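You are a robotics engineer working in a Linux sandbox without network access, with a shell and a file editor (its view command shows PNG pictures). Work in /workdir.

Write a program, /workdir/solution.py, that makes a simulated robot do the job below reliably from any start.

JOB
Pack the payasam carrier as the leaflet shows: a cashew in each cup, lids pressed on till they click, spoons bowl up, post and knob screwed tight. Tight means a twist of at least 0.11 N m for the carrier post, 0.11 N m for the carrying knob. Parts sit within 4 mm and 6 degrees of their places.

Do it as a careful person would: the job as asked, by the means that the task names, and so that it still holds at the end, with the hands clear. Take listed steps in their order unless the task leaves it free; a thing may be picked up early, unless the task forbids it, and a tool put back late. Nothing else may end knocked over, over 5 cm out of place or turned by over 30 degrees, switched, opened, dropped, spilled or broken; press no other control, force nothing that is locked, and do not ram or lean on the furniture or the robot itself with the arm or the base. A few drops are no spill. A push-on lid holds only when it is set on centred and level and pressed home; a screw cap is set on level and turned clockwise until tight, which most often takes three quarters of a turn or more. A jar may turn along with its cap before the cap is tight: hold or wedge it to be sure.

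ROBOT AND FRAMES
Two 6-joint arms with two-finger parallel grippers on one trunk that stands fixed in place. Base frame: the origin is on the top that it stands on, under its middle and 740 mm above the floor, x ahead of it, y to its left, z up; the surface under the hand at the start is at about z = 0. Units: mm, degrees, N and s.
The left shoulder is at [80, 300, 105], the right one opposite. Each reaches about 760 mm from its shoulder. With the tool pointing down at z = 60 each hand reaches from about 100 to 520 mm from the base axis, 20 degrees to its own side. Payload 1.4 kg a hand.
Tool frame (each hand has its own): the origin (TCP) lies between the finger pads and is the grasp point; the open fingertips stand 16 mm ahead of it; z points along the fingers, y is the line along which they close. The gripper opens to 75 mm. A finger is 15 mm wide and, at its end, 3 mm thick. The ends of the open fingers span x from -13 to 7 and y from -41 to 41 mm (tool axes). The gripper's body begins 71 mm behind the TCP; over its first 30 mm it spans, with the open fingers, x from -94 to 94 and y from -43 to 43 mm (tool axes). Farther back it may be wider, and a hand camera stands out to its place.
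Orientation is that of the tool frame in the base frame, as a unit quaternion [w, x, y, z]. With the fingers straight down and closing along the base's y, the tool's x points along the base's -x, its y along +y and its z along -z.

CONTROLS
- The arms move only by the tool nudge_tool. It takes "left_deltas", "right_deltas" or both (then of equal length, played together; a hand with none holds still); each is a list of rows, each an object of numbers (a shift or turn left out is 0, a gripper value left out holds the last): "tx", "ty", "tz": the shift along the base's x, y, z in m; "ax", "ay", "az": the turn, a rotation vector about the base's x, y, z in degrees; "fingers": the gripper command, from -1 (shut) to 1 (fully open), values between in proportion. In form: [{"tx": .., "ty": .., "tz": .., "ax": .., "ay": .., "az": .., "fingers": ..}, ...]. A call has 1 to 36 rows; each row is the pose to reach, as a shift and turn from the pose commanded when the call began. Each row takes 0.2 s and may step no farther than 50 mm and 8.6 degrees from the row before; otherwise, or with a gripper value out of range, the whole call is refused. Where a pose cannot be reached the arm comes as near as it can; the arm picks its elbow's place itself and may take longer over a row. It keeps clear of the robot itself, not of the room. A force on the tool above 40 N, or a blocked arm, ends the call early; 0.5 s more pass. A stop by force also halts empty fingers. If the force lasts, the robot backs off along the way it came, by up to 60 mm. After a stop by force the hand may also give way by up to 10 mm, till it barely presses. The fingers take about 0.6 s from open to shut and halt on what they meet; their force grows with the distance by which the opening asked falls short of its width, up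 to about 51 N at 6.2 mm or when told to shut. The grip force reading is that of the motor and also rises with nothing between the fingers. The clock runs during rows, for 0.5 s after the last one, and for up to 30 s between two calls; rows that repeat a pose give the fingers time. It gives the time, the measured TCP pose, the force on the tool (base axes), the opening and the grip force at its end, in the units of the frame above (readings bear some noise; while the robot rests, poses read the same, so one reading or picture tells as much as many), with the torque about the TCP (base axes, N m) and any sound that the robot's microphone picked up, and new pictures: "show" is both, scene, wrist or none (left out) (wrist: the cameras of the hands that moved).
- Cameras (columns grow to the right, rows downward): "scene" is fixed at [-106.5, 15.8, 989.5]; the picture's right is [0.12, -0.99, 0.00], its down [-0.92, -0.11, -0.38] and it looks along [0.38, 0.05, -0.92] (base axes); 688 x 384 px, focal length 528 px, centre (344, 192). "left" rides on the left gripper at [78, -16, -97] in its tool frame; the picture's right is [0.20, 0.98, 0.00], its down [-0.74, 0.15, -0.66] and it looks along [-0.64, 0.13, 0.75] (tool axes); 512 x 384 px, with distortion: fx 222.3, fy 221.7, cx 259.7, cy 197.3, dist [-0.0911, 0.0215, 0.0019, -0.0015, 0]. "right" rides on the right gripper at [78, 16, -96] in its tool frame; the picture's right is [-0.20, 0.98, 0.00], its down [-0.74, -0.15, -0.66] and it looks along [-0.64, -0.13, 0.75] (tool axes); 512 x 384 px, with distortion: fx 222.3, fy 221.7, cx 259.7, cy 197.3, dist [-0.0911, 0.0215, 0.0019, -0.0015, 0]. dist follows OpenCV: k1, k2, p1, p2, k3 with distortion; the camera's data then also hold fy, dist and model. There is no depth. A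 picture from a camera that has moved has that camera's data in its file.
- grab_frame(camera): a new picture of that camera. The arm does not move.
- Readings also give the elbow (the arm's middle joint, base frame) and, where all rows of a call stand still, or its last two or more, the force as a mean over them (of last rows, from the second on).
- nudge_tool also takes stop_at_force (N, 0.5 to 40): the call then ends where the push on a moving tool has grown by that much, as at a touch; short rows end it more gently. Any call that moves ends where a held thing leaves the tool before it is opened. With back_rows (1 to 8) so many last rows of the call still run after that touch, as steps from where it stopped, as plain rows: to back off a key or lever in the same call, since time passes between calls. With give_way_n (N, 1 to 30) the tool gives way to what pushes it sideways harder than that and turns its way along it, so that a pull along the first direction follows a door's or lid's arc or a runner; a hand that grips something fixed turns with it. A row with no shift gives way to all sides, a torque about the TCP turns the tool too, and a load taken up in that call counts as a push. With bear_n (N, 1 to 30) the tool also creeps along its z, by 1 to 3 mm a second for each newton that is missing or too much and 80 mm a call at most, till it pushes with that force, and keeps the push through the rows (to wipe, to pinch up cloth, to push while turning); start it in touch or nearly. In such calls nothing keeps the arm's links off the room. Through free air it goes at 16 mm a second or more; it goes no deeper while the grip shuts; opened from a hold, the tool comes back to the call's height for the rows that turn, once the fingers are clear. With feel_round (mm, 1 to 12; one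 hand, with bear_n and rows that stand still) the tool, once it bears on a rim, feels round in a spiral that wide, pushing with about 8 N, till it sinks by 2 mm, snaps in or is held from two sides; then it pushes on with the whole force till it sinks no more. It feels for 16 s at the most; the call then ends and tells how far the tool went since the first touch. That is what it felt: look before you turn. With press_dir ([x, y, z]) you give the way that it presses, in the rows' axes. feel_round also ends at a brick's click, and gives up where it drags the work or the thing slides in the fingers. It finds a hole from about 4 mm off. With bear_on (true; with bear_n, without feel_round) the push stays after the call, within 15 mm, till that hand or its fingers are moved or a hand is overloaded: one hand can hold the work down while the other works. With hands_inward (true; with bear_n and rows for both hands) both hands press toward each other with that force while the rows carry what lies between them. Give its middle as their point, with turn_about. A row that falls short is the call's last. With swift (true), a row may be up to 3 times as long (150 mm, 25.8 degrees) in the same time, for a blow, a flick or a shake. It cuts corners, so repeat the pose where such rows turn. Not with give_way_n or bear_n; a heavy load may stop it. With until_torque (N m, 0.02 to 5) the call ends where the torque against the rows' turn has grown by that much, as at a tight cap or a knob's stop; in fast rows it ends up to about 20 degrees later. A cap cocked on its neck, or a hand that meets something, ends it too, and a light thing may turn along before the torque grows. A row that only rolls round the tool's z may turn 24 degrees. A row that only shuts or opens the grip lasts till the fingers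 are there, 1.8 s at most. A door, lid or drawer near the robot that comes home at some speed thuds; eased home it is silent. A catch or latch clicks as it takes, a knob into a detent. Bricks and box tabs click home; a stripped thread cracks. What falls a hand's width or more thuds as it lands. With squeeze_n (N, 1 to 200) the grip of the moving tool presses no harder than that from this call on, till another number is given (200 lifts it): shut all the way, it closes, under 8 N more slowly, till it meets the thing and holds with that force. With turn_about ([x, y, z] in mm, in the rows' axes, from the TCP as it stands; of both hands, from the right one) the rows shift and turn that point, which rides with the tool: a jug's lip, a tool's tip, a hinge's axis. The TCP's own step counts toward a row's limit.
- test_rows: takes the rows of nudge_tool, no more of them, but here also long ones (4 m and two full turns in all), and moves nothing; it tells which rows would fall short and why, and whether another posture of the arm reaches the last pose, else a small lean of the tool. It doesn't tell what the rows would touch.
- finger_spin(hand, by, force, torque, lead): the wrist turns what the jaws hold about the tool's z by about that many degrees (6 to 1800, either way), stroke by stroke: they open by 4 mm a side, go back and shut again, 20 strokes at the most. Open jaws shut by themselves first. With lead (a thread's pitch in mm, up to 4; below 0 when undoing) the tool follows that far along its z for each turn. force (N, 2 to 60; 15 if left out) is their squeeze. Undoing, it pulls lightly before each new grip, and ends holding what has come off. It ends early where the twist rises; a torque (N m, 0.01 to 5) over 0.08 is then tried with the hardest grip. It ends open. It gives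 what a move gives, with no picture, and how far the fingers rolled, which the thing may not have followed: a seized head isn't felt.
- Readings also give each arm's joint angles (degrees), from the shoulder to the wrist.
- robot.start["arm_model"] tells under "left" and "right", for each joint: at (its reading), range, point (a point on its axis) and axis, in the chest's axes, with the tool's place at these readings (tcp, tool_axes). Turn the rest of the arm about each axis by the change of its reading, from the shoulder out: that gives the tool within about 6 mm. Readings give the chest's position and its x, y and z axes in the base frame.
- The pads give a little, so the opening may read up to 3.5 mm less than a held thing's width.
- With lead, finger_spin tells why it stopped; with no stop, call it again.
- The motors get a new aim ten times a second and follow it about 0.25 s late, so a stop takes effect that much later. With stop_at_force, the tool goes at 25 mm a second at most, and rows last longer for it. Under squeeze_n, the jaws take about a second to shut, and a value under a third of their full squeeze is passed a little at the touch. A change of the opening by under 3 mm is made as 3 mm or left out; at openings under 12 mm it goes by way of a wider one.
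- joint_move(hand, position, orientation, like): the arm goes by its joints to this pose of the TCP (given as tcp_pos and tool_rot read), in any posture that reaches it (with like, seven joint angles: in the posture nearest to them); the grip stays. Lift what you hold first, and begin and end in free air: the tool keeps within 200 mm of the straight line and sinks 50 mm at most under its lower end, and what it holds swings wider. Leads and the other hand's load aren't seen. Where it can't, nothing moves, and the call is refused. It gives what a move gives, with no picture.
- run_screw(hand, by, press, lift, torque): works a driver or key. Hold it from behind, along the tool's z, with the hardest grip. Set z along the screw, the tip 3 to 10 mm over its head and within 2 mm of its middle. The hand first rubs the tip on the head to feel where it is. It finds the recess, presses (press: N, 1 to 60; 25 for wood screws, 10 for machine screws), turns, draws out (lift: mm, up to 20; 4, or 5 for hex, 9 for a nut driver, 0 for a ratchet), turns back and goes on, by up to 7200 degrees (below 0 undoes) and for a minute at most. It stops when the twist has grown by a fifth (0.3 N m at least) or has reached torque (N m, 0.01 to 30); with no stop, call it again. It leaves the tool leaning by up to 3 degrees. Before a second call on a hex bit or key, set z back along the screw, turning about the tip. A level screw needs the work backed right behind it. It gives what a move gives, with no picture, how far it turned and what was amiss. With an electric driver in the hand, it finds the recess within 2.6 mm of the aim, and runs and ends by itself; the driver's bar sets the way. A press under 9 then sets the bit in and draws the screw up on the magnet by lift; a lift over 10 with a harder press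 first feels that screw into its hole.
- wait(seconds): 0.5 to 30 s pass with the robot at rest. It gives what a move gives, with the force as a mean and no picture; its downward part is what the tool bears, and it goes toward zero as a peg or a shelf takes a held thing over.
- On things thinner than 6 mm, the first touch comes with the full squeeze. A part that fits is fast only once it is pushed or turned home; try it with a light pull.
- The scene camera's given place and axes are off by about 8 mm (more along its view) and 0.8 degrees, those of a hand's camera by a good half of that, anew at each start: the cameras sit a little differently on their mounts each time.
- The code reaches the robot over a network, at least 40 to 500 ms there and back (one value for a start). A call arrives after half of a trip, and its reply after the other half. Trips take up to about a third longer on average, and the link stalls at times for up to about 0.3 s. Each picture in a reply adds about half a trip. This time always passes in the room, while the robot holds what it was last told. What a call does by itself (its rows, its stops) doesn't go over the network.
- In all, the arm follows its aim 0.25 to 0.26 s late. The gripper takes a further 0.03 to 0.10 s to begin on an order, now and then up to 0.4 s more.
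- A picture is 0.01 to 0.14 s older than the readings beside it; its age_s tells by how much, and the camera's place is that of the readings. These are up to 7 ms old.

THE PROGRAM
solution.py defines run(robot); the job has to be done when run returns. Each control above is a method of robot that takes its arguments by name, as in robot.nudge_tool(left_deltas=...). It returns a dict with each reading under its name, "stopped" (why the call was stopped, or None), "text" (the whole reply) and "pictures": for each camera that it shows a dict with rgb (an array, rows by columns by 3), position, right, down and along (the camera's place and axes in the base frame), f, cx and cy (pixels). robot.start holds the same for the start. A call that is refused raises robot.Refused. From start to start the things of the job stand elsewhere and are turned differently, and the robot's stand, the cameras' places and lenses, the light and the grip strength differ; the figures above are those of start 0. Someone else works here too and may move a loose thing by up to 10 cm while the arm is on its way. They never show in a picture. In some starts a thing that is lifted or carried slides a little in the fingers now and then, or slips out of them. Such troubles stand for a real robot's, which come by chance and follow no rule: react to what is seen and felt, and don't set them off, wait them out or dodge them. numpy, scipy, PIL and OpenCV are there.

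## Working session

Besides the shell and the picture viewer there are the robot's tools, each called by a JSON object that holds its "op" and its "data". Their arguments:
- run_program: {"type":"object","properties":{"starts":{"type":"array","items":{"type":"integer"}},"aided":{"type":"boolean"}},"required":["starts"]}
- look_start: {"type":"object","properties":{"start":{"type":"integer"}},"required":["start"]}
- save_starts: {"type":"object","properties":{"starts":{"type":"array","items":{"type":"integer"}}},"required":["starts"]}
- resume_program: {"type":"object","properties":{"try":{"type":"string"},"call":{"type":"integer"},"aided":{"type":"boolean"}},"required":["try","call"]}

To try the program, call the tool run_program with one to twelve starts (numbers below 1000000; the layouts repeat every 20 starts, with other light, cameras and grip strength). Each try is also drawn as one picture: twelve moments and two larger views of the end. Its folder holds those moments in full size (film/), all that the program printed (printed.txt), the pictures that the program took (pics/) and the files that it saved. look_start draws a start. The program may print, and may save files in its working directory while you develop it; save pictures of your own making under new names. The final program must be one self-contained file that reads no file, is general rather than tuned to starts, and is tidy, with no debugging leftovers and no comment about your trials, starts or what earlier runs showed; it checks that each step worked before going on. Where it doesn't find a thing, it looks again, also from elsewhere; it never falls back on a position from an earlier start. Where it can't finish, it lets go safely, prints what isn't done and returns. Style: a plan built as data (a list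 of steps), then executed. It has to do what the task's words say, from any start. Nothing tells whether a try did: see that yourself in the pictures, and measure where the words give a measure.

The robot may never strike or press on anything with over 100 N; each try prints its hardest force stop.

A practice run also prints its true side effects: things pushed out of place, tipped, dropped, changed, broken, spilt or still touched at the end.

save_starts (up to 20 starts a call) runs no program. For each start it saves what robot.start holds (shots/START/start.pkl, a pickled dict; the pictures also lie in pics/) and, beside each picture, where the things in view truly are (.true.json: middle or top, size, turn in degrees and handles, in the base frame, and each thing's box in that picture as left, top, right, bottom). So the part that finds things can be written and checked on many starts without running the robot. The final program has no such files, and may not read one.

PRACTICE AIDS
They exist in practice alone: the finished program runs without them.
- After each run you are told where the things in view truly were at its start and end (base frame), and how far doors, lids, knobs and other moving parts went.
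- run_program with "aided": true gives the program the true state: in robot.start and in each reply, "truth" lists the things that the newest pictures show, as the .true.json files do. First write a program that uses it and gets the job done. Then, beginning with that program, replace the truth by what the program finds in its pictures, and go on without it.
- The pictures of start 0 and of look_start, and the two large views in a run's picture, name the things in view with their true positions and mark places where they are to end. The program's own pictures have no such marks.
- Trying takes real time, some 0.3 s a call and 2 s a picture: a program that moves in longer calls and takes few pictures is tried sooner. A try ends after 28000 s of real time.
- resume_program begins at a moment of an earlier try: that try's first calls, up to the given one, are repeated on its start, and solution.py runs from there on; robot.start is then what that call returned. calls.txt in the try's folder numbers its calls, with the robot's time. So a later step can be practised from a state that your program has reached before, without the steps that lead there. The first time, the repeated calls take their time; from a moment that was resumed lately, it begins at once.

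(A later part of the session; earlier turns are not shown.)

```bash
cd /workdir; sed -n 1,420p src/e_job.py
```

```text
# --------------------------------------------------------------------- job

TILTS = np.arange(-30, 46, 5.)
SWEEP = ((190, -60), (200, 80), (210, 220), (210, 360), (210, 490), (300, 430), (300, 280), (300, 130))
SWEEP_VARIANTS = ((0, 0, 10), (25, 50, -25), (-20, -60, 10), (30, -20, -5))
LOOSE_KINDS = (PLATE, CUP, LID, KNOB, WASHER, POST, SPOON, CASHEW)
NUDGED = resting(5, 0.1, 3)
DITHER = ((0, 0), (0, 0), (1.5, 0), (-1.5, 0), (0, 1.5), (0, -1.5), (3, 0), (-3, 0))
PITCH, TIGHT = 1.25, 0.18
ARMS_APART, FORK, CLAMP = 115, 9, 25
ATTEMPTS = 12


@dataclass
class Seat:
    """Where a part is set: its pose on a parent, and how far above that its foot meets the mouth."""
    parent: Body
    local: np.ndarray
    depth: float = 0
    play: float = 2

    def pose(self):
        return self.parent.pose() @ self.local if self.parent else self.local

    def offset(self, body):
        return apply(inv(self.pose()), body.place())

    def holds(self, body, sunk=0.):
        """Whether a part sits here, this far below where it was set."""
        offset = apply(inv(self.pose()), body.middle()) - body.kind.shape.middle + sunk * UP
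        if body.kind is CASHEW:
            return norm(offset[:2]) < 16 and abs(offset[2]) < 9
        local = inv(self.pose()) @ body.pose()
        if body.kind is SPOON:
            return norm(apply(local, BOWL * UP)[:2]) < 6 and abs(offset[2]) < 3
        return norm(offset[:2]) < (5 if body.kind is LID else 3.8) and abs(offset[2]) < 3 and lean(local) < 5.5


@dataclass
class Grasp:
    """A way to move a part: the arm, its tilt, its yaws on the part and at the seat, how far off the part's
    middle it closes, and how much wider than the part it opens."""
    cost: float
    body: Body = None
    arm: Arm = None
    tilt: float = 0
    take: float = 0
    leave: float = 0
    shift: np.ndarray = None
    spare: float = 0

    def opening(self):
        return jaws(self.body.kind, self.take, self.spare)

    def tool(self, height=0.):
        return frame(self.shift + height * UP) @ self.body.pose() @ gripping(self.body.kind, self.take, self.tilt)


def cheapest(grasps):
    """The best of some grasps that the robot allows."""
    ranked = sorted(grasps, key=lambda grasp: grasp.cost)[:150]
    return next((grasp for grasp in ranked if grasp.arm.allows(grasp.tool(), grasp.opening())), Grasp(np.inf))


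def jaws(kind, yaw, spare):
    """How wide the fingers open for a part."""
    if kind is CASHEW:
        return np.hypot(17 * np.cos(yaw * RAD), 25 * np.sin(yaw * RAD)) + spare
    return kind.width + spare + 0 * yaw


def gripping(kind, yaw, tilt):
    """The tool's pose in the frame of a part that it grips, with the fingers' lowest corner on the part."""
    axes, edge = pointing(yaw, tilt), np.interp(tilt, (-23, 0, 15, 45), (-7, 0, 0, 4))
    height = kind.tips + np.maximum((4 - edge) * np.sin(tilt * RAD), -(8 + edge) * np.sin(tilt * RAD))
    return frame(np.multiply.outer(height, UP) - axes @ TIP - axes[..., 0] * np.expand_dims(edge, -1), axes)


def slipping(body):
    """The doubt about a held part that may have slid or swung in the fingers."""
    shift = lever(body.local[:3, 3] - TIP + 5 * UP)
    return shift @ spread(2, 0.3, 3, 1, 6, 2) @ shift.T


def settling(body):
    """The doubt about a part that was let go and may have dropped or tipped a little."""
    if body.kind is CASHEW:
        return spread(4, 4, 2, 4, 4, 15)
    if body.kind is SPOON:
        shift = lever((DECK - TUBE_TOP) * UP)
        return shift @ spread(1.5, 0.5, 0.2, 2, 4, 3) @ shift.T
    return spread(2, 2, 2.5, 4, 4, 4)


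def straying(body):
    """The doubt about a part that is about to be taken and may have been nudged since it was last seen."""
    if body.kind is SPOON:
        return settling(body) + (body.parent is None) * NUDGED
    return resting(5, 0.1, 45) if body.kind is CASHEW else NUDGED


class Job:
    def __init__(self, robot):
        self.room = Room(robot)
        self.arms, self.packed, self.done = self.room.arms, {}, []
        self.tried, self.undo, self.apart = [], None, ARMS_APART

    # ---- finding things

    def park(self, arm):
        """Takes a hand to its own side, backing it away first where the other arm keeps it from rising."""
        place = np.array([210, 400 * arm.side, 180])
        for _ in range(3):
            if norm(arm.place() - place) > 30:
                self.room.travel(arm, frame(place, pointing(20 * arm.side, 12)), pace=40)
            if norm(arm.place() - place) < 80:
                return
            arm.drive(arm.reaching(frame((0, 25 * arm.side, 0)) @ arm.pose(), roughly=True))

    def call(self, arm):
        """Makes room for this arm."""
        self.park(self.room.other(arm))

    def nearest(self, place):
        return min(self.arms, key=lambda arm: norm(place - arm.chain.points[0]))

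    def inspect(self, arm, place, back, height, yaw, tilt=15, doubts=None):
        """Looks at a place from above, turned by yaw from the arm's own heading."""
        yaw += arm.heading(place)
        return self.room.view(arm, place * [1, 1, 0] + spin(yaw) @ (-back, 0, height), yaw, tilt, doubts)

    def find_carrier(self, arm):
        room = self.room
        middle = room.carrier.place()[1] if room.carrier else 0
        for y, z in ((60, 190), (-60, 190), (160, 190), (0, 210), (-130, 180), (250, 190)):
            shot = room.view(arm, (190, middle + y * arm.side, z), -20 * arm.side, 10)
            if room.sees_carrier(shot) or room.catch_carrier(shot):
                return
        raise Trouble('the carrier was not found')

    def calibrate(self, arm):
        """Has a camera see the carrier from several sides."""
        room, seen = self.room, 0
        self.call(arm)
        self.find_carrier(arm)
        for back, height, yaw, tilt in ((60, 190, 0, 15), (15, 140, 45, 25), (15, 140, -45, 25)) * 3:
            shot = self.inspect(arm, room.carrier.place(), back, height, yaw, tilt)
            seen = seen + 1 if shot.shows(room.carrier) else int(room.catch_carrier(shot))
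            if seen == 3:
                return
        raise Trouble(f'the {arm.name} camera cannot follow the carrier')

    def sweep(self, arm, ahead, aside, tilt):
        """Pictures of this arm's half of the table."""
        self.call(arm)
        return [self.room.view(arm, (x + ahead, (y + aside) * arm.side, 175), -25 * arm.side * (y < 100), tilt)
                for x, y in SWEEP]

    def notice(self, shots):
        """Adds the things that are still missing and that these shots show; the post may pass for a spoon till then."""
        room = self.room
        for kind in LOOSE_KINDS:
            missing = kind.count - len(room.all(kind))
            if not missing:
                continue
            cov = spread(4, 3, 0.5, 2, 3, 1) if kind is SPOON else resting(3.5, 0.2, 15 * (kind is CASHEW))
            mistaken = room.all(SPOON) + room.all(STAND) if kind is POST else []
            found = [(score, room.backing(kind, pose, cov, shots, mistaken), pose)
                     for score, pose in room.search(kind, shots, missing + 3, mistaken) if score > 0.09]
            for score, support, pose in sorted(found, key=lambda f: -f[0] * f[1] ** 2)[:missing]:
                if support > kind.clear and score * support > 0.04:
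                    room.forget(body for body in mistaken if norm(body.place() - pose[:3, 3]) < 30)
                    room.add(kind, pose, cov)
                    say('NOTICED', kind.name, pose[:3, 3].round(), round(score, 2), round(support, 2))
                    if kind is SPOON and all(norm(b.place() - pose[:3, 3]) > 20 for b in room.all(STAND)):
                        room.add(STAND, frame(pose[:3, 3] - (3, 0, 0)), resting(3))

    def survey(self):
        room, shots = self.room, []
        for arm in self.arms:
            seen = 0
            for yaw, opening in ((25, 75), (25, 50), (10, 62), (40, 75), (0, 55), (30, 65)):
                if seen < 3:
                    room.travel(arm, frame((270, 260 * arm.side, 230), pointing(-yaw * arm.side, 45)), opening, 40)
                    arm.grip(opening)
                    seen += room.see_fingers(arm)
            self.park(arm)
        for arm in self.arms:
            self.calibrate(arm)
            shots += self.sweep(arm, *SWEEP_VARIANTS[0])
        room.find_trays(shots)
        self.notice(shots)
        self.recount(shots)
        self.hunt(lambda: [k for k in LOOSE_KINDS if k is not CASHEW and len(room.all(k)) < k.count], 2)
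        far = np.median([b.place()[0] for b in room.all(SPOON)] or room.carrier.place()[0] + 100)
        room.leaflet = np.array([far + 45, room.carrier.place()[1], 0])

    def recount(self, shots):
        """The spoons and the post are so thin that these shots only tell where to take more of them from close by."""
        room = self.room
        places = [body.place() for body in room.all(SPOON)]
        if places:
            shots = shots + self.surround(np.median(places, 0))
            room.forget(room.all(POST) + room.all(SPOON) + room.all(STAND))
            self.notice(shots)

    def hunt(self, wanted, rounds):
        """Sweeps the table from other viewpoints for as long as some kinds are wanted."""
        for variant in (SWEEP_VARIANTS[1:] + SWEEP_VARIANTS[:1])[:rounds]:
            for arm in self.arms[::1 if {CUP, CASHEW} & set(wanted()) else -1]:
                if wanted():
                    self.notice(self.sweep(arm, *variant))

    def loose(self, kind):
        return [body for body in self.room.all(kind) if body not in self.packed.values()]

    def in_tube(self, body):
        """Whether this is a spoon on the carrier: steel before steel, which only the fingers can tell to be gone."""
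        return body.kind is SPOON and self.room.aboard(body)

    def lose(self, body, pose):
        """Marks a part as one to be sought round this pose."""
        body.attach(None, pose, NUDGED)
        body.misses = 3

    def doubt(self, kind):
        """Has the loose parts of a kind sought anew."""
        for body in self.loose(kind):
            body.misses += 3

    def surround(self, place):
        """Pictures of a place from three sides."""
        arm = self.nearest(place)
        self.call(arm)
        far = norm((place - arm.chain.points[0])[:2]) > 230
        return [self.inspect(arm, place, 50 if far else -50, 175, yaw, 10 if far else -20) for yaw in (-40, 0, 40)]

    def keep_carrier(self):
        """Finds the carrier again if it is no longer seen where it was."""
        if self.room.carrier.misses > 1:
            arm = self.nearest(self.room.carrier.place())
            self.call(arm)
            self.find_carrier(arm)

    def take_stock(self, kind):
        """Forgets what is no longer seen, and searches until a loose thing of this kind is known."""
        room = self.room
        self.keep_carrier()
        for body in [b for k in LOOSE_KINDS if k is kind or k is not SPOON for b in self.loose(k)]:
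            if body.misses > 2 and not self.in_tube(body):
                say('LOST', body.kind.name, body.place().round())
                room.forget([body])
                self.notice(self.surround(body.place()))
        self.hunt(lambda: [] if self.loose(kind) else [kind], 4)
        if not self.loose(kind):
            raise Missing(f'no {kind.name} was found')

    # ---- choosing grasps

    def elbow_room(self, arm, body, tools, yaws, spare, inside=None):
        """How far the open hand stays from other things at each of these poses, and the shut one from the rims."""
        opened, shut = (hand_cloud(arm, jaws(body.kind, yaws, wider)) for wider in (spare - 1, min(spare, 0)))
        clear = self.room.clearance(tools, opened, [body, inside])
        return np.minimum(clear, self.room.clearance(tools, shut, self.room.bodies)) if body.kind.low else clear

    def costs(self, arm, body, pose, yaws, rise, spare, inside=None):
        """What it costs to open and shut the hand round a part at this pose, for each yaw and tilt."""
        room = self.room
        yaw, tilt = (grid.ravel() for grid in np.meshgrid(yaws, TILTS, indexing='ij'))
        tools = pose @ gripping(body.kind, yaw, tilt)
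        margin = arm.postures(np.array([tools, raised(tools, rise)]))[1].reshape(2, -1).min(0)
        fits = margin > 2
        cost, tools = np.full(len(tools), np.inf), tools[fits]
        if fits.any():
            points = apply(tools, hand_cloud(arm, jaws(body.kind, yaw[fits], spare)))
            clear = self.elbow_room(arm, body, tools, yaw[fits], spare, inside)
            cramped = np.max([keep - norm((points - each.chain.points[0])[..., :2], axis=2).min(1)
                              for each, keep in ((arm, 85), (room.other(arm), 140))], 0)
            aside = wrapped(bearing(tools[:, :3, 1]) - 90 - arm.heading(pose[:3, 3]))
            cost[fits] = (np.maximum(9 - margin[fits], 0) ** 2 / 8 + np.maximum(8 - clear, 0) ** 2 / 4
                          + np.maximum(cramped / 10, 0) ** 2 + (aside / 60) ** 2
                          + np.where((clear < 0) | (cramped > 42), np.inf, 0))
        return cost.reshape(len(yaws), -1)

    def failures(self, near):
        """The grasps, with their headings, that this step has already tried at a place."""
        return [(grasp, heading) for grasp, place, heading in self.tried if norm(place - near) < 25]

    def grasps(self, body, start, seat):
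        """The ways for either arm to move a part from a pose to a seat; those like one that failed cost more."""
        kind, found, around = body.kind, [], np.arange(0, 360, 10.)
        takes = np.array(kind.sides, float) if kind.sides else around
        leaves, headings = takes if kind is SPOON else around, takes + bearing(start[:3, 0])
        gap, away = self.room.nearest_rim(start[:3, 3])
        fits = [(0 * away, kind.spare)]
        if kind.low and gap < kind.width / 2 + 23:
            fits = [(run * away, spare) for run in (0, 3, 6) for spare in {kind.spare, 10}]
        for arm in self.arms:
            leaving = self.costs(arm, body, seat.pose(), leaves, seat.depth + 10, 11,
                                 seat.parent if kind is CASHEW else None)
            liking = ((TILTS - 12) / 13) ** 2 + 2 * body.misses + sum(
                0.5 + 3 * np.exp(-(wrapped(headings[:, None] - heading) / 30) ** 2 - ((TILTS - grasp.tilt) / 20) ** 2)
                for grasp, heading in self.failures(start[:3, 3]) if grasp.arm is arm)
            for shift, spare in fits:
                along, across, _ = abs(np.transpose(shift @ spin(headings))[..., None])
                cost = self.costs(arm, body, frame(shift) @ start, takes, 42 if kind is SPOON else 15, spare)
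                cost += liking + leaving.min(0)
                cost += (along / 3) ** 2 + (5 * across / spare) ** 2 + (kind.spare - spare) / 3
                cost += (kind is CASHEW) * np.sin(takes[:, None] * RAD) ** 2 * (1 + along)
                cost += np.where((across < spare / 2 - 1) & (along < (7 if kind is CASHEW else 4)), 0, np.inf)
                found += [Grasp(cost[i, k], body, arm, TILTS[k], takes[i], leaves[leaving[:, k].argmin()], shift, spare)
                          for i, k in np.argwhere(cost < np.inf)]
        return found

    def clear_spot(self, body):
        """The seat on the table, between the arms, that has most room round it."""
        room = self.room
        spots = np.array([(x, y, 0.) for x in range(150, 261, 20) for y in range(-100, 101, 20)])
        x, y, _, radius = room.obstacles([body]).T
        room_left = (np.hypot(spots[:, :1] - x, spots[:, 1:2] - y) - radius).min(1) - body.kind.shape.radius
        spot = spots[np.argmax(np.minimum(room_left, 40) - 0.05 * norm(spots - (200, 0, 0), axis=1))]
        return Seat(None, frame(spot + room.floor(spot) * UP))

    def spare_seat(self, body):
        """Where a part can be left for a while: a spoon in a free tube, anything else on the table."""
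        if body.kind is not SPOON:
            return self.clear_spot(body)
        seats = [self.seat(step) for step in PLAN if step.kind is SPOON and step not in self.packed]
        return min(seats, key=lambda seat: seat.pose()[1, 3])

    def route(self, kind, seat):
        """How to move a loose part, and where to: its seat, or a stop where it is taken anew."""
        bodies = self.loose(kind)
        bodies = [body for body in bodies if self.room.aboard(body)] or bodies
        direct = cheapest(grasp for body in bodies for grasp in self.grasps(body, body.pose(), seat))
        routes = [(direct.cost, direct, seat)]
        for body in bodies if direct.cost > 7 else ():
            stop = self.spare_seat(body)
            if norm(stop.offset(body)) > 15:
                first = cheapest(self.grasps(body, body.pose(), stop))
                onward = min((grasp.cost for grasp in self.grasps(body, stop.pose(), seat)), default=np.inf)
                routes.append((first.cost + onward + 5, first, stop))
        return min(routes, key=lambda route: route[0])

    # ---- taking and leaving

    def take(self, grasp):
        room, arm, body, kind, aim = self.room, grasp.arm, grasp.body, grasp.body.kind, grasp.tool
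        above = kind.shape.height - kind.tips
        close = min(above, 25) + 6

        def check():
            before = bearing(body.pose()[:3, 0])
            shot = room.look(arm, {body: straying(body)})
            if not (shot.shows(body) or self.in_tube(body) and room.sees_carrier(shot)):
                body.misses += 3
                raise Trouble(f'the {kind.name} is not where it was')
            if not kind.sides:
                grasp.take += before - bearing(body.pose()[:3, 0])

        self.call(arm)
        for each in self.arms:
            each.clicked = False
        self.tried.append((grasp, body.place(), grasp.take + bearing(body.pose()[:3, 0])))
        room.travel(arm, aim(above + 25), max(grasp.opening(), 0 if kind is CASHEW else 45))
        check()
        if self.elbow_room(arm, body, aim(), grasp.take, grasp.spare)[0] < -2:
            raise Trouble(f'there is no room for the fingers at the {kind.name}')
        arm.drive(arm.reaching(aim(close)), 12, grasp.opening())
        arm.settle(aim(close), 1.5, TIP)
        check()
        last = 0 if not kind.low else 4 if self.elbow_room(arm, body, aim(), grasp.take, grasp.spare)[0] > 5 else close
        if last < close:
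            arm.drive(arm.reaching(aim(last + 2)), 8)
            arm.settle(aim(last), 1.2, TIP)
            room.look(arm)
        arm.settle(aim(last), 0.7 if last == close else 1.1, TIP)
        if last:
            arm.descend(aim())
        self.pinch(arm, body)
        arm.drive(arm.reaching(raised(arm.pose(), np.array([14, 28, 42] if kind is SPOON else [15]))), 8)
        self.watch(arm)

    def shove(self, body):
        """Pushes a hemmed-in cashew along the rim, with the fingers as a fork; returns whether there was a way."""
        room, arm, start, found = self.room, self.nearest(body.place()), body.pose(), []
        for way in np.outer((1, -1), np.cross(UP, room.nearest_rim(body.place())[1])):
            yaws = bearing(way) - bearing(start[:3, 0]) + np.add.outer((0, 180), (-10, 0, 10)).ravel()
            cost = sum(self.costs(arm, body, frame(run * way) @ start, yaws, 15, -FORK) for run in (-22, 15, 50))
            found += [Grasp(cost[i, k] + (TILTS[k] / 13) ** 2, body, arm, TILTS[k], yaws[i], 0, -22 * way, -FORK)
                      for i, k in np.argwhere(cost < np.inf) if way @ unit(body.place() - arm.chain.points[0]) > -0.3]
        grasp = cheapest(found)
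        if grasp.cost == np.inf:
            return False
        say('SHOVE', body.place().round(), round(grasp.cost, 1), grasp.tilt, round(wrapped(grasp.take + bearing(body.pose()[:3, 0]))), grasp.shift.round())
        self.call(arm)
        room.travel(arm, grasp.tool(30), grasp.opening())
        room.look(arm)
        arm.settle(grasp.tool(14), 1.2, TIP)
        arm.drive(arm.reaching(frame(np.outer(np.linspace(0, -3.3, 6), grasp.shift)) @ grasp.tool(0.5)), 5)
        arm.rise(45)
        self.lose(body, frame(-3 * grasp.shift) @ start)
        return True

    def shut(self, arm, body):
        kind = body.kind
        arm.grip(0, squeeze_n=kind.squeeze)
        arm.grip(0)
        if not kind.width - kind.give < arm.width < kind.width + kind.give / 3:
            self.room.belief.loosen(body, resting(2, 0.1, 5))
            if kind is CASHEW or kind is SPOON and arm.width < 1:
                self.lose(body, body.pose())
            raise Trouble(f'the fingers closed to {arm.width} mm on the {kind.name}')

    def pinch(self, arm, body):
        """Shuts the fingers on a part, which they centre between their pads."""
        kind = body.kind
        self.shut(arm, body)
```

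```bash
cd /workdir; sed -n 420,870p src/e_job.py
```

```text
        self.shut(arm, body)
        local = inv(arm.pose()) @ body.pose()
        pinch = apply(local, (kind.tips + 5) * UP)
        local = twisted(local, np.array([0, -pinch[1], 0, 0, 0, 0]), pinch)
        axis = local[:3, 2]
        local = twisted(local, np.r_[0, 0, 0, np.cross(axis, unit(axis * [1, 0, 1])) / RAD], pinch * [1, 0, 1])
        shift = lever(local[:3, 3] - pinch)
        cov = shift @ spread(0.8, 0.3, 0.8, 0.6, 1.5, 1) @ shift.T
        if kind is CASHEW:
            cov += spread(1, 1, 1, 6, 6, 6)
        body.attach(arm, arm.pose() @ local, cov)
        arm.held = body

    def clamp(self, arm):
        """Squeezes a soft part so that it cannot swing; it is then too far out of shape to be followed in pictures."""
        arm.grip(0, squeeze_n=CLAMP)
        arm.held.squashed = True
        say('  clamped', arm.width)

    def holding(self, arm):
        return arm.held and arm.width > arm.held.kind.width - arm.held.kind.give - 2

    def watch(self, arm, helper=None, doubts=None):
        """Checks that the part is still in the fingers and how it sits there, from two sides if there is a helper."""
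        room, body = self.room, arm.held
        if not self.holding(arm):
            raise Trouble(f'the {body.kind.name} slipped out of the fingers')
        room.belief.loosen(body, slipping(body) * (0.15 if helper else 0.01))
        shot = room.look(arm, {} if helper and body.kind is SPOON else {body: slipping(body), **(doubts or {})})
        return room.look(helper, {body: slipping(body)}) if helper else shot

    def bring_helper(self, grasp, seat):
        """Sets the idle hand where its camera sees the seat from the side; None if there is no such place."""
        room, arm, helper = self.room, grasp.arm, self.room.other(grasp.arm)
        self.apart, arm.hindered = self.apart + 15 * arm.hindered, False
        target, heading = seat.pose()[:3, 3], helper.heading(seat.pose()[:3, 3])
        work = np.array([self.carrying(grasp, seat, height) for height in np.linspace(0, seat.depth + 70, 4)])
        busy, cloud = np.vstack(arm.chain.bones(arm.reaching(work))), hand_cloud(helper, FULL_OPENING)
        poses = np.array([frame(target * [1, 1, 0] + spin(heading + yaw) @ (-back, 0, 0) + height * UP,
                                pointing(heading + yaw, tilt))
                          for back in (95, 115, 135, 160, 190) for height in (125, 150)
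                          for tilt in (45, 35, 25, 15, 0) for yaw in (0, 20, -20, 40, -40)])
        joints, margin = helper.postures(poses)
        fits = (margin > 5) & (norm((poses[:, :3, 3] - helper.chain.points[0])[:, :2], axis=1) > 110)
        for pose, bones in zip(poses[fits], helper.chain.bones(joints[fits])):
            if cdist(bones, busy).min() < self.apart or room.clearance(pose, cloud)[0] < 18:
                continue
            path = room.course(helper, pose, FULL_OPENING)
            passed = np.vstack(np.linspace([helper.joints, *path[:-1]], path, 6))
            if cdist(np.vstack(helper.chain.bones(passed)), busy).min() > self.apart - 15:
                helper.drive(path, 35, FULL_OPENING)
                say('  helper', np.flatnonzero((poses == pose).all((1, 2))), round(cdist(bones, busy).min()))
                return helper

    def carrying(self, grasp, seat, height, aside=(0, 0)):
        """The tool's pose that has the held part upright, this far above its seat, and the fingers off the table."""
        body, goal = grasp.arm.held, seat.pose()
        axes = spin(bearing(goal[:3, 0])) @ pointing(grasp.leave, grasp.tilt)
        place = apply(goal, spin(grasp.leave) @ (*aside, height))
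        if body.kind is not CASHEW:
            axes = righting(axes @ body.local[:3, 2], 20 if seat.parent else 6) @ axes
        pose = frame(place - axes @ body.local[:3, 3], axes)
        return raised(pose, max(self.room.floor(place) + height - apply(pose, TIP)[2], 0))

    def lower(self, grasp, seat, height, aside=(0, 0), pace=3):
        grasp.arm.drive(grasp.arm.reaching(self.carrying(grasp, seat, height, aside)), pace, pressing=True)

    def stir(self, grasp, seat, height):
        """Circles under light pressure, to let the part find its mouth."""
        ways = [(r * c, r * s) for r, c, s in zip((1.5, 2, 2, 2, 2, 2, 2, 0), *arc(0, 420, 8))]
        grasp.arm.drive(grasp.arm.reaching(np.array([self.carrying(grasp, seat, height, way) for way in ways])),
                        1.5, pressing=True)

    def hover(self, grasp, seat):
        """Carries the held part to above its seat, and makes sure that the carrier is still there."""
        room, arm = self.room, grasp.arm
        for _ in range(3):
            height = max(seat.depth + 18, TUBE_TOP + 12 - seat.pose()[2, 3])
            room.travel(arm, self.carrying(grasp, seat, height), pace=25)
            if room.sees_carrier(self.watch(arm, doubts={room.carrier: NUDGED})):
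                return
            say('  CARRIER?')
            self.find_carrier(arm)
        raise Trouble('the carrier cannot be made out')

    def insert(self, grasp, seat):
        """Lines the held part up over its seat and lets it down, until it goes in; returns the helper, if any."""
        arm, mouth = grasp.arm, seat.depth
        body = arm.held
        self.hover(grasp, seat)
        helper = self.bring_helper(grasp, seat)
        self.watch(arm, helper)
        if body.kind is WASHER:
            self.clamp(arm)
        start = body.local
        for aside in DITHER:
            slid = between(start, body.local)
            if body.kind is not SPOON and (abs(slid[4]) > 20 or slid[2] < -7):
                raise Trouble(f'the {body.kind.name} has shifted in the fingers')
            arm.drive(arm.reaching(self.carrying(grasp, seat, mouth + 8, aside)), 8)
            if helper and arm.hindered:
                self.call(arm)
                helper = self.bring_helper(grasp, seat)
            arm.settle(self.carrying(grasp, seat, mouth + 4, aside), 1.8, body.local[:3, 3])
            self.watch(arm, helper)
            arm.settle(self.carrying(grasp, seat, mouth + 3, aside), seat.play, body.local[:3, 3])
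            probe = max(mouth - 8, -3)
            self.lower(grasp, seat, probe, aside)
            say('  first', seat.offset(body).round(1), round(lean(body.pose()), 1), arm.force)
            if seat.offset(body)[2] > max(mouth - 3, 3) and body.kind is not SPOON:
                self.stir(grasp, seat, probe)
                say('  stirred', seat.offset(body).round(1), round(lean(body.pose()), 1), arm.force)
            self.watch(arm, helper)
            say('  seen', seat.offset(body).round(1), round(lean(body.pose()), 1))
            if body.kind is SPOON:
                if seat.offset(body)[2] < mouth - 3.5 and norm(seat.offset(body)[:2]) < 7:
                    self.prop(grasp, seat)
                    return helper
                continue
            for push in (3, 6):
                if 1.2 < seat.offset(body)[2] < mouth - 2.5 and lean(body.pose()) < 10:
                    self.lower(grasp, seat, -push, pace=4)
                    self.watch(arm, helper)
                    say('  second', seat.offset(body).round(1), round(lean(body.pose()), 1), arm.force)
            if seat.holds(body):
                return helper
        raise Trouble(f'the {body.kind.name} does not go in')

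    def dip(self, grasp, seat):
        """Holds a cashew just inside its cup, so high that the fingers can open without meeting the wall."""
        arm = grasp.arm
        self.hover(grasp, seat)
        for height in (seat.depth + 8, seat.depth):
            arm.settle(self.carrying(grasp, seat, height), seat.play, arm.held.local[:3, 3], 6)
            self.watch(arm)
        say('  seen', seat.offset(arm.held).round(1), round(lean(arm.held.pose()), 1))

    def set_down(self, grasp, seat):
        """Stands the held part on the table."""
        arm = grasp.arm
        self.room.travel(arm, self.carrying(grasp, seat, 25), pace=25)
        self.watch(arm)
        arm.drive(arm.reaching(self.carrying(grasp, seat, 12)), 8)
        arm.settle(self.carrying(grasp, seat, 9), 2, arm.held.local[:3, 3])
        self.lower(grasp, seat, -2)

    def bring(self, grasp, seat):
        """Puts the held part on a seat and returns a shot of it there."""
        body = grasp.arm.held
        approach = self.set_down if not seat.parent else self.dip if body.kind is CASHEW else self.insert
        helper = approach(grasp, seat)
        shot = self.let_go(grasp.arm, seat)
        if self.in_tube(body):
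            side = helper and self.room.look(helper, {body: settling(body)})
            shot = side if side and side.shows(body) else self.review(grasp.arm, body, 0)
        return shot

    def prop(self, grasp, seat):
        """Stands a spoon flat against that wall of its tube which its bowl weighs to, so that it stays upright."""
        arm, body, goal = grasp.arm, grasp.arm.held, seat.pose()
        bowl = apply(body.local, BOWL * UP)

        def foot_first(height):
            pose = self.carrying(grasp, seat, height, (TUBE_PLAY + 2.5, 0))
            return twisted(pose, np.r_[0, 0, 0, -1.7 * goal[:3, 1]], apply(pose, body.local[:3, 3]))

        self.lower(grasp, seat, 18, pace=4)
        arm.drive(arm.reaching(np.array([foot_first(12), foot_first(5)])), 3)
        arm.settle(foot_first(4), 1.2, bowl)
        say('  slid', seat.offset(body).round(1), round(lean(body.pose()), 1), arm.force)
        for height in (0.5, -2.5):
            arm.drive(arm.reaching(foot_first(height)), 3, pressing=True)
        say('  down', seat.offset(body).round(1), (apply(inv(seat.pose()), apply(arm.pose(), bowl))).round(1), arm.force)
        for _ in range(10):
            x, y, _ = apply(inv(goal) @ arm.pose(), bowl)
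            if x > TUBE_PLAY + 1.1:
                break
            arm.drive(arm.edging(bowl, goal[:3, :3] @ (min(TUBE_PLAY + 2.2 - x, 1.8), -y / 2, 0)))
        say('  canted', seat.offset(body).round(1), (apply(inv(seat.pose()), apply(arm.pose(), bowl))).round(1), arm.force)
        if seat.offset(body)[2] > 15:
            raise Trouble('the spoon sticks in its tube')

    def let_go(self, arm, seat):
        body, arm.held = arm.held, None
        arm.drive(arm.joints)
        pose = body.pose()
        arm.grip({CASHEW: arm.width + 7, SPOON: 36}.get(body.kind, body.kind.width + 10))
        rest = {CASHEW: seat.offset(body) * [1, 1, 0], SPOON: (TUBE_PLAY, 0, 0)}.get(body.kind, seat.offset(body) / 2)
        place = apply(seat.pose(), rest)
        body.attach(seat.parent, frame(place, righting(pose[:3, 2]) @ pose[:3, :3]), settling(body) / 4)
        return self.withdraw(arm, body)

    def withdraw(self, arm, body):
        arm.rise(body.kind.shape.height - body.kind.tips + 15)
        return self.room.look(arm, {body: settling(body)})

    def review(self, arm, body, yaw):
        """Looks at a part on the carrier from one side."""
        self.call(arm)
        return self.inspect(arm, body.place(), 25, max(150, body.middle()[2] + 70), yaw, 5, {body: settling(body)})

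    def confirm(self, arm, shot, body, seat, sunk=0.):
        """Raises if a part is seen out of its seat, or missed there; in doubt it is looked at from other sides."""
        for yaw in (30, -30, 0, None):
            say('  placed', seat.offset(body).round(1), apply(inv(seat.pose()) @ body.pose(), BOWL * UP)[:2].round(1) if body.kind is SPOON else '', round(lean(body.pose()), 1), shot.fits.get(body) and round(shot.fits[body].support, 2))
            if shot.shows(body) and seat.holds(body, sunk) and (body.kind is not CASHEW or shot.shows(seat.parent)):
                return
            if yaw is not None:
                shot = self.review(arm, body, yaw)
        if body.kind is CASHEW and seat.parent.misses > 2:
            raise Missing('the cup has left its ring')
        if body.kind is not CASHEW and (body.misses > 2 or not seat.holds(body, sunk)):
            raise Trouble(f'the {body.kind.name} does not sit right')

    def home(self, body):
        """The seat that a loose part can be put back on, if any."""
        if body.kind not in (SPOON, CASHEW) and not self.room.aboard(body):
            return Seat(None, frame(body.place(), spin(bearing(body.pose()[:3, 0]))))

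    def set_aside(self, anywhere):
        """Frees the hand of a part that could not be placed, where it lay or, failing that, on a spare seat."""
        grasp, home = self.undo
        arm, body, self.undo = grasp.arm, grasp.body, (grasp, None)
        self.call(arm)
        seat = home or (self.clear_spot if anywhere else self.spare_seat)(body)
        yaw = grasp.take if home or seat.parent else arm.heading(seat.pose()[:3, 3])
        self.bring(Grasp(0, body, arm, grasp.tilt, yaw, yaw), seat)

    def move(self, kind, seat):
        """Brings a loose part to a seat, handing it over on the way if that is easier."""
        for _ in range(4):
            self.take_stock(kind)
            cost, grasp, stop = self.route(kind, seat)
            body = grasp.body or self.loose(kind)[0]
            if kind is CASHEW and (cost > 20 or len(self.failures(body.place())) > 1) and self.shove(body):
                continue
            if cost == np.inf:
                self.doubt(kind)
                raise Trouble(f'no arm can bring a {kind.name} there')
            say('ROUTE', kind.name, body.place().round(), stop.pose()[:3, 3].round(), round(grasp.cost, 1), grasp.arm.name, grasp.tilt, round(wrapped(grasp.take + bearing(body.pose()[:3, 0]))), grasp.leave, grasp.shift.round(), 'direct' if stop is seat else 'relay')
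            self.undo = grasp, self.home(body)
            self.take(grasp)
            say('  width', grasp.arm.width)
            shot = self.bring(grasp, stop)
            if stop is seat:
                self.confirm(grasp.arm, shot, body, seat)
                return body
        raise Trouble(f'the {kind.name} did not get to its seat')

    def recover(self, anywhere=False):
        """After a mishap, sets down what is still held and gets both hands free."""
        for arm in self.arms:
            body = arm.held
            if body:
                arm.grip(0)
            if self.holding(arm):
                arm.rise(15)
                self.set_aside(anywhere)
                continue
            if body:
                arm.held = None
                self.lose(body, frame(body.place() * [1, 1, 0]))
            arm.grip(min(arm.width + 12, FULL_OPENING))
            arm.rise(np.clip(150 - arm.place()[2], 0, 45))

    # ---- fastening

    def best_swing(self, body):
        """The arm, tilt and yaws that give the widest stroke round a part."""
        found = []
        for arm in self.arms:
            yaws = arm.heading(body.place()) + np.arange(100, -101, -5.)
            costs = self.costs(arm, body, frame(body.place()), yaws, 5, body.kind.spare)
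            costs -= ((yaws - yaws[20]) / 60)[:, None] ** 2
            for tilt, cost in zip(TILTS, costs.T):
                blocked = np.r_[-1, np.flatnonzero(cost > 2), len(yaws)]
                k = np.diff(blocked).argmax()
                span = yaws[blocked[k] + 1:blocked[k + 1]][:35]
                found.append((len(span) - abs(tilt - 3) / 5, arm, tilt, span))
        return max(found, key=lambda swing: swing[0])[1:]

    def stroke(self, arm, body, yaws, around):
        """Grips a part and turns it through these yaws; returns how far it got and whether it resisted."""
        room, kind = self.room, body.kind
        arm.drive(arm.reaching(around(np.linspace(self.yaw(arm, yaws), yaws[0], len(yaws)))), 12)
        room.look(arm)
        arm.settle(around(yaws[0]), 1.6, TIP)
        self.shut(arm, body)
        turns = (yaws[1:] - yaws[0])[:, None] * [0, 0, PITCH / 360, 0, 0, 1]
        path = arm.reaching(np.array([twisted(arm.pose(), twist, body.place()) for twist in turns]))
        limit = dict(bear_n=6, press_dir=[0, 0, -1], until_torque=TIGHT) if yaws[1] < yaws[0] else {}
        resisted = 'torque' in (arm.drive(path, **limit)['stopped'] or '')
        turned = yaws[0] - self.yaw(arm, yaws)
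        arm.grip(kind.width + 14)
        body.local[2, 3] -= turned / 360 * PITCH
        room.belief.loosen(body, spread(0.1, 0.1, 0.4, 0.1, 0.1, 0))
        room.belief.loosen(room.carrier, resting(0.6, 0, 0.5))
        room.look(arm, {room.carrier: resting(3, 0.1, 15)})
        return turned, resisted

    def yaw(self, arm, near):
        return wrapped(bearing(arm.pose()[:3, 1]) - 90 - np.mean(near)) + np.mean(near)

    def screw(self, body, seat, sink):
        """Turns a part clockwise, stroke by stroke, until it is down and resists."""
        room, kind = self.room, body.kind
        arm, tilt, yaws = self.best_swing(body)
        if len(yaws) < 4:
            raise Trouble(f'no arm can turn the {kind.name}')
        say('SWING', arm.name, tilt, round(yaws[0]), round(yaws[-1]))

        def around(yaw):
            return frame(body.place()) @ gripping(kind, yaw, tilt + 0 * yaw)

        self.call(arm)
        room.travel(arm, raised(around(yaws[0]), kind.shape.height - kind.tips + 15), kind.width + 16)
        if not room.sees_carrier(room.look(arm, {room.carrier: NUDGED})):
            room.carrier.misses += 2
            raise Trouble('the carrier is not where it was')
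        arm.drive(arm.reaching(raised(around(yaws[0]), np.array([20, 10, 2]))), 8)
        total, stops = 0, 0
        while stops < 2 and total < sink / PITCH * 360 + 900:
            turned, resisted = self.stroke(arm, body, yaws, around)
            total, stops = total + max(turned, 20), stops + 1 if resisted else 0
            say('  stroke', round(turned), resisted, seat.offset(body).round(2), round(lean(body.pose()), 1), arm.torque, room.carrier.place().round(1), round(bearing(room.carrier.pose()[:3, 0]), 1))
        if seat.offset(body)[2] > 2.5 - sink:
            for _ in range(int(min(total, 900) / np.ptp(yaws)) + 1):
                self.stroke(arm, body, yaws[::-1], around)
            self.withdraw(arm, body)
            raise Misfit(f'the {kind.name} does not run down its thread')
        self.confirm(arm, self.withdraw(arm, body), body, seat, sink)

    def press(self, body, seat, sink):
        """Presses a lid home with the shut fingertips, harder and harder until it clicks."""
        room, arm = self.room, self.nearest(body.place())
        top = apply(body.pose(), (0, 0, body.kind.shape.height))
        axes = np.array([pointing(arm.heading(top) + yaw, tilt)
                         for tilt in TILTS[TILTS >= 0] for yaw in (0, 20, -20, 40, -40)])
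        poses = frame(top - axes @ TIP, axes)
        clear = room.clearance(poses, hand_cloud(arm, 0), [body, seat.parent])
        pose = poses[np.argmax((arm.postures(raised(poses, 15))[1] > 6) & (clear > 8))]

        def aim(height):
            return frame(apply(body.pose(), (body.kind.shape.height + height) * UP) - top) @ pose

        self.call(arm)
        room.travel(arm, aim(25), 30)
        if not room.sees_carrier(room.look(arm, {room.carrier: NUDGED})):
            room.carrier.misses += 2
            raise Trouble('the carrier is not where it was')
        arm.drive(arm.reaching(aim(6)), 8, 0)
        arm.grip(0, squeeze_n=25)
        arm.settle(aim(3), 1.2, TIP)
        for force in (12, 18, 24, 30, 30):
            arm.command([arm.joints + arm.lag] * 12, bear_n=force, press_dir=[0, 0, -1])
            say('  press', force, (apply(arm.pose(), TIP) - top).round(1), arm.force)
            if arm.clicked:
                break
        arm.rise(25)
        arm.grip(FULL_OPENING)
        if not arm.clicked:
            room.look(arm, {body: settling(body)})
            raise Misfit('the lid does not click')
        body.attach(seat.parent, raised(seat.pose(), -sink), spread(*[0.3] * 6))

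    # ---- steps

    def seat(self, step):
        parent = self.packed[step.on] if step.on else self.room.carrier
        return Seat(parent, frame(step.at), step.depth, step.play)

    def do(self, step):
        seat = self.seat(step)
        if step not in self.packed:
            self.packed[step] = self.move(step.kind, seat)
        if step.fasten:
            self.keep_carrier()
            step.fasten(self, self.packed[step], seat, step.sink)
        self.done.append(step)

    def attempt(self, step):
        """Does a step, beginning it anew after each mishap; returns whether it got done."""
        self.tried, self.apart = [], ARMS_APART
        for mishaps in range(ATTEMPTS):
            try:
                if mishaps:
                    self.recover()
                self.do(step)
                return True
            except (Trouble, self.room.robot.Refused) as trouble:
                say('TROUBLE', trouble)
                print(f'{step.text}: {trouble}')
                if isinstance(trouble, Missing):
                    break
                if isinstance(trouble, Misfit):
                    self.packed.pop(step, None)
        return False

    def leave(self):
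        """Lets go safely and takes both hands away."""
        for tidy, how in ((self.recover, False), (self.recover, True), *((self.park, arm) for arm in self.arms)):
            try:
                tidy(how)
            except (Trouble, self.room.robot.Refused) as trouble:
                print(trouble)


@dataclass(frozen=True)
class Step:
    """One part to pack: where it is set, on the carrier or on an earlier step's part, and what then fastens it."""
    text: str
    kind: Kind
    at: tuple
    depth: float
    play: float = 0.6
    on: 'Step' = None
    fasten: object = None
    sink: float = 0


THE_POST = Step('post screwed on the stud', POST, (0, 0, DECK + 5.4), 5.6, fasten=Job.screw, sink=4.8)
THE_CUPS = [Step(f'cup {n} in its ring', CUP, (*ring, DECK + 1), RING_TOP - DECK - 1, 1.0)
            for n, ring in enumerate(RINGS, 1)]
PLAN = [
    THE_POST,
    *THE_CUPS,
    *(Step(f'cashew in cup {n}', CASHEW, (0, 0, 40), 8, 2, cup) for n, cup in enumerate(THE_CUPS, 1)),
    *(Step(f'lid pressed on cup {n}', LID, (0, 0, 46.8), 7.8, 0.7, cup, Job.press, 1.2)
      for n, cup in enumerate(THE_CUPS, 1)),
    Step('keeper plate on the post', PLATE, (0, 0, 60.2), 31.8, on=THE_POST),
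    Step('washer on the post', WASHER, (0, 0, 71.8), 20.2, on=THE_POST),
    Step('knob screwed on the post', KNOB, (0, 0, 86.8), 5.4, on=THE_POST, fasten=Job.screw, sink=6.6),
    *(Step(f'spoon in tube {n}', SPOON, (*tube, DECK + 0.5), TUBE_TOP - DECK, 0.8) for n, tube in enumerate(TUBES, 1)),
]


def run(robot):
    job = Job(robot)
    try:
        job.survey()
        for step in PLAN:
            if not job.attempt(step):
                break
    except (Trouble, robot.Refused) as trouble:
        print(trouble)
    job.leave()
    missing = [step.text for step in PLAN if step not in job.done]
    print('Not done: ' + '; '.join(missing) if missing else 'The carrier is packed.')
```

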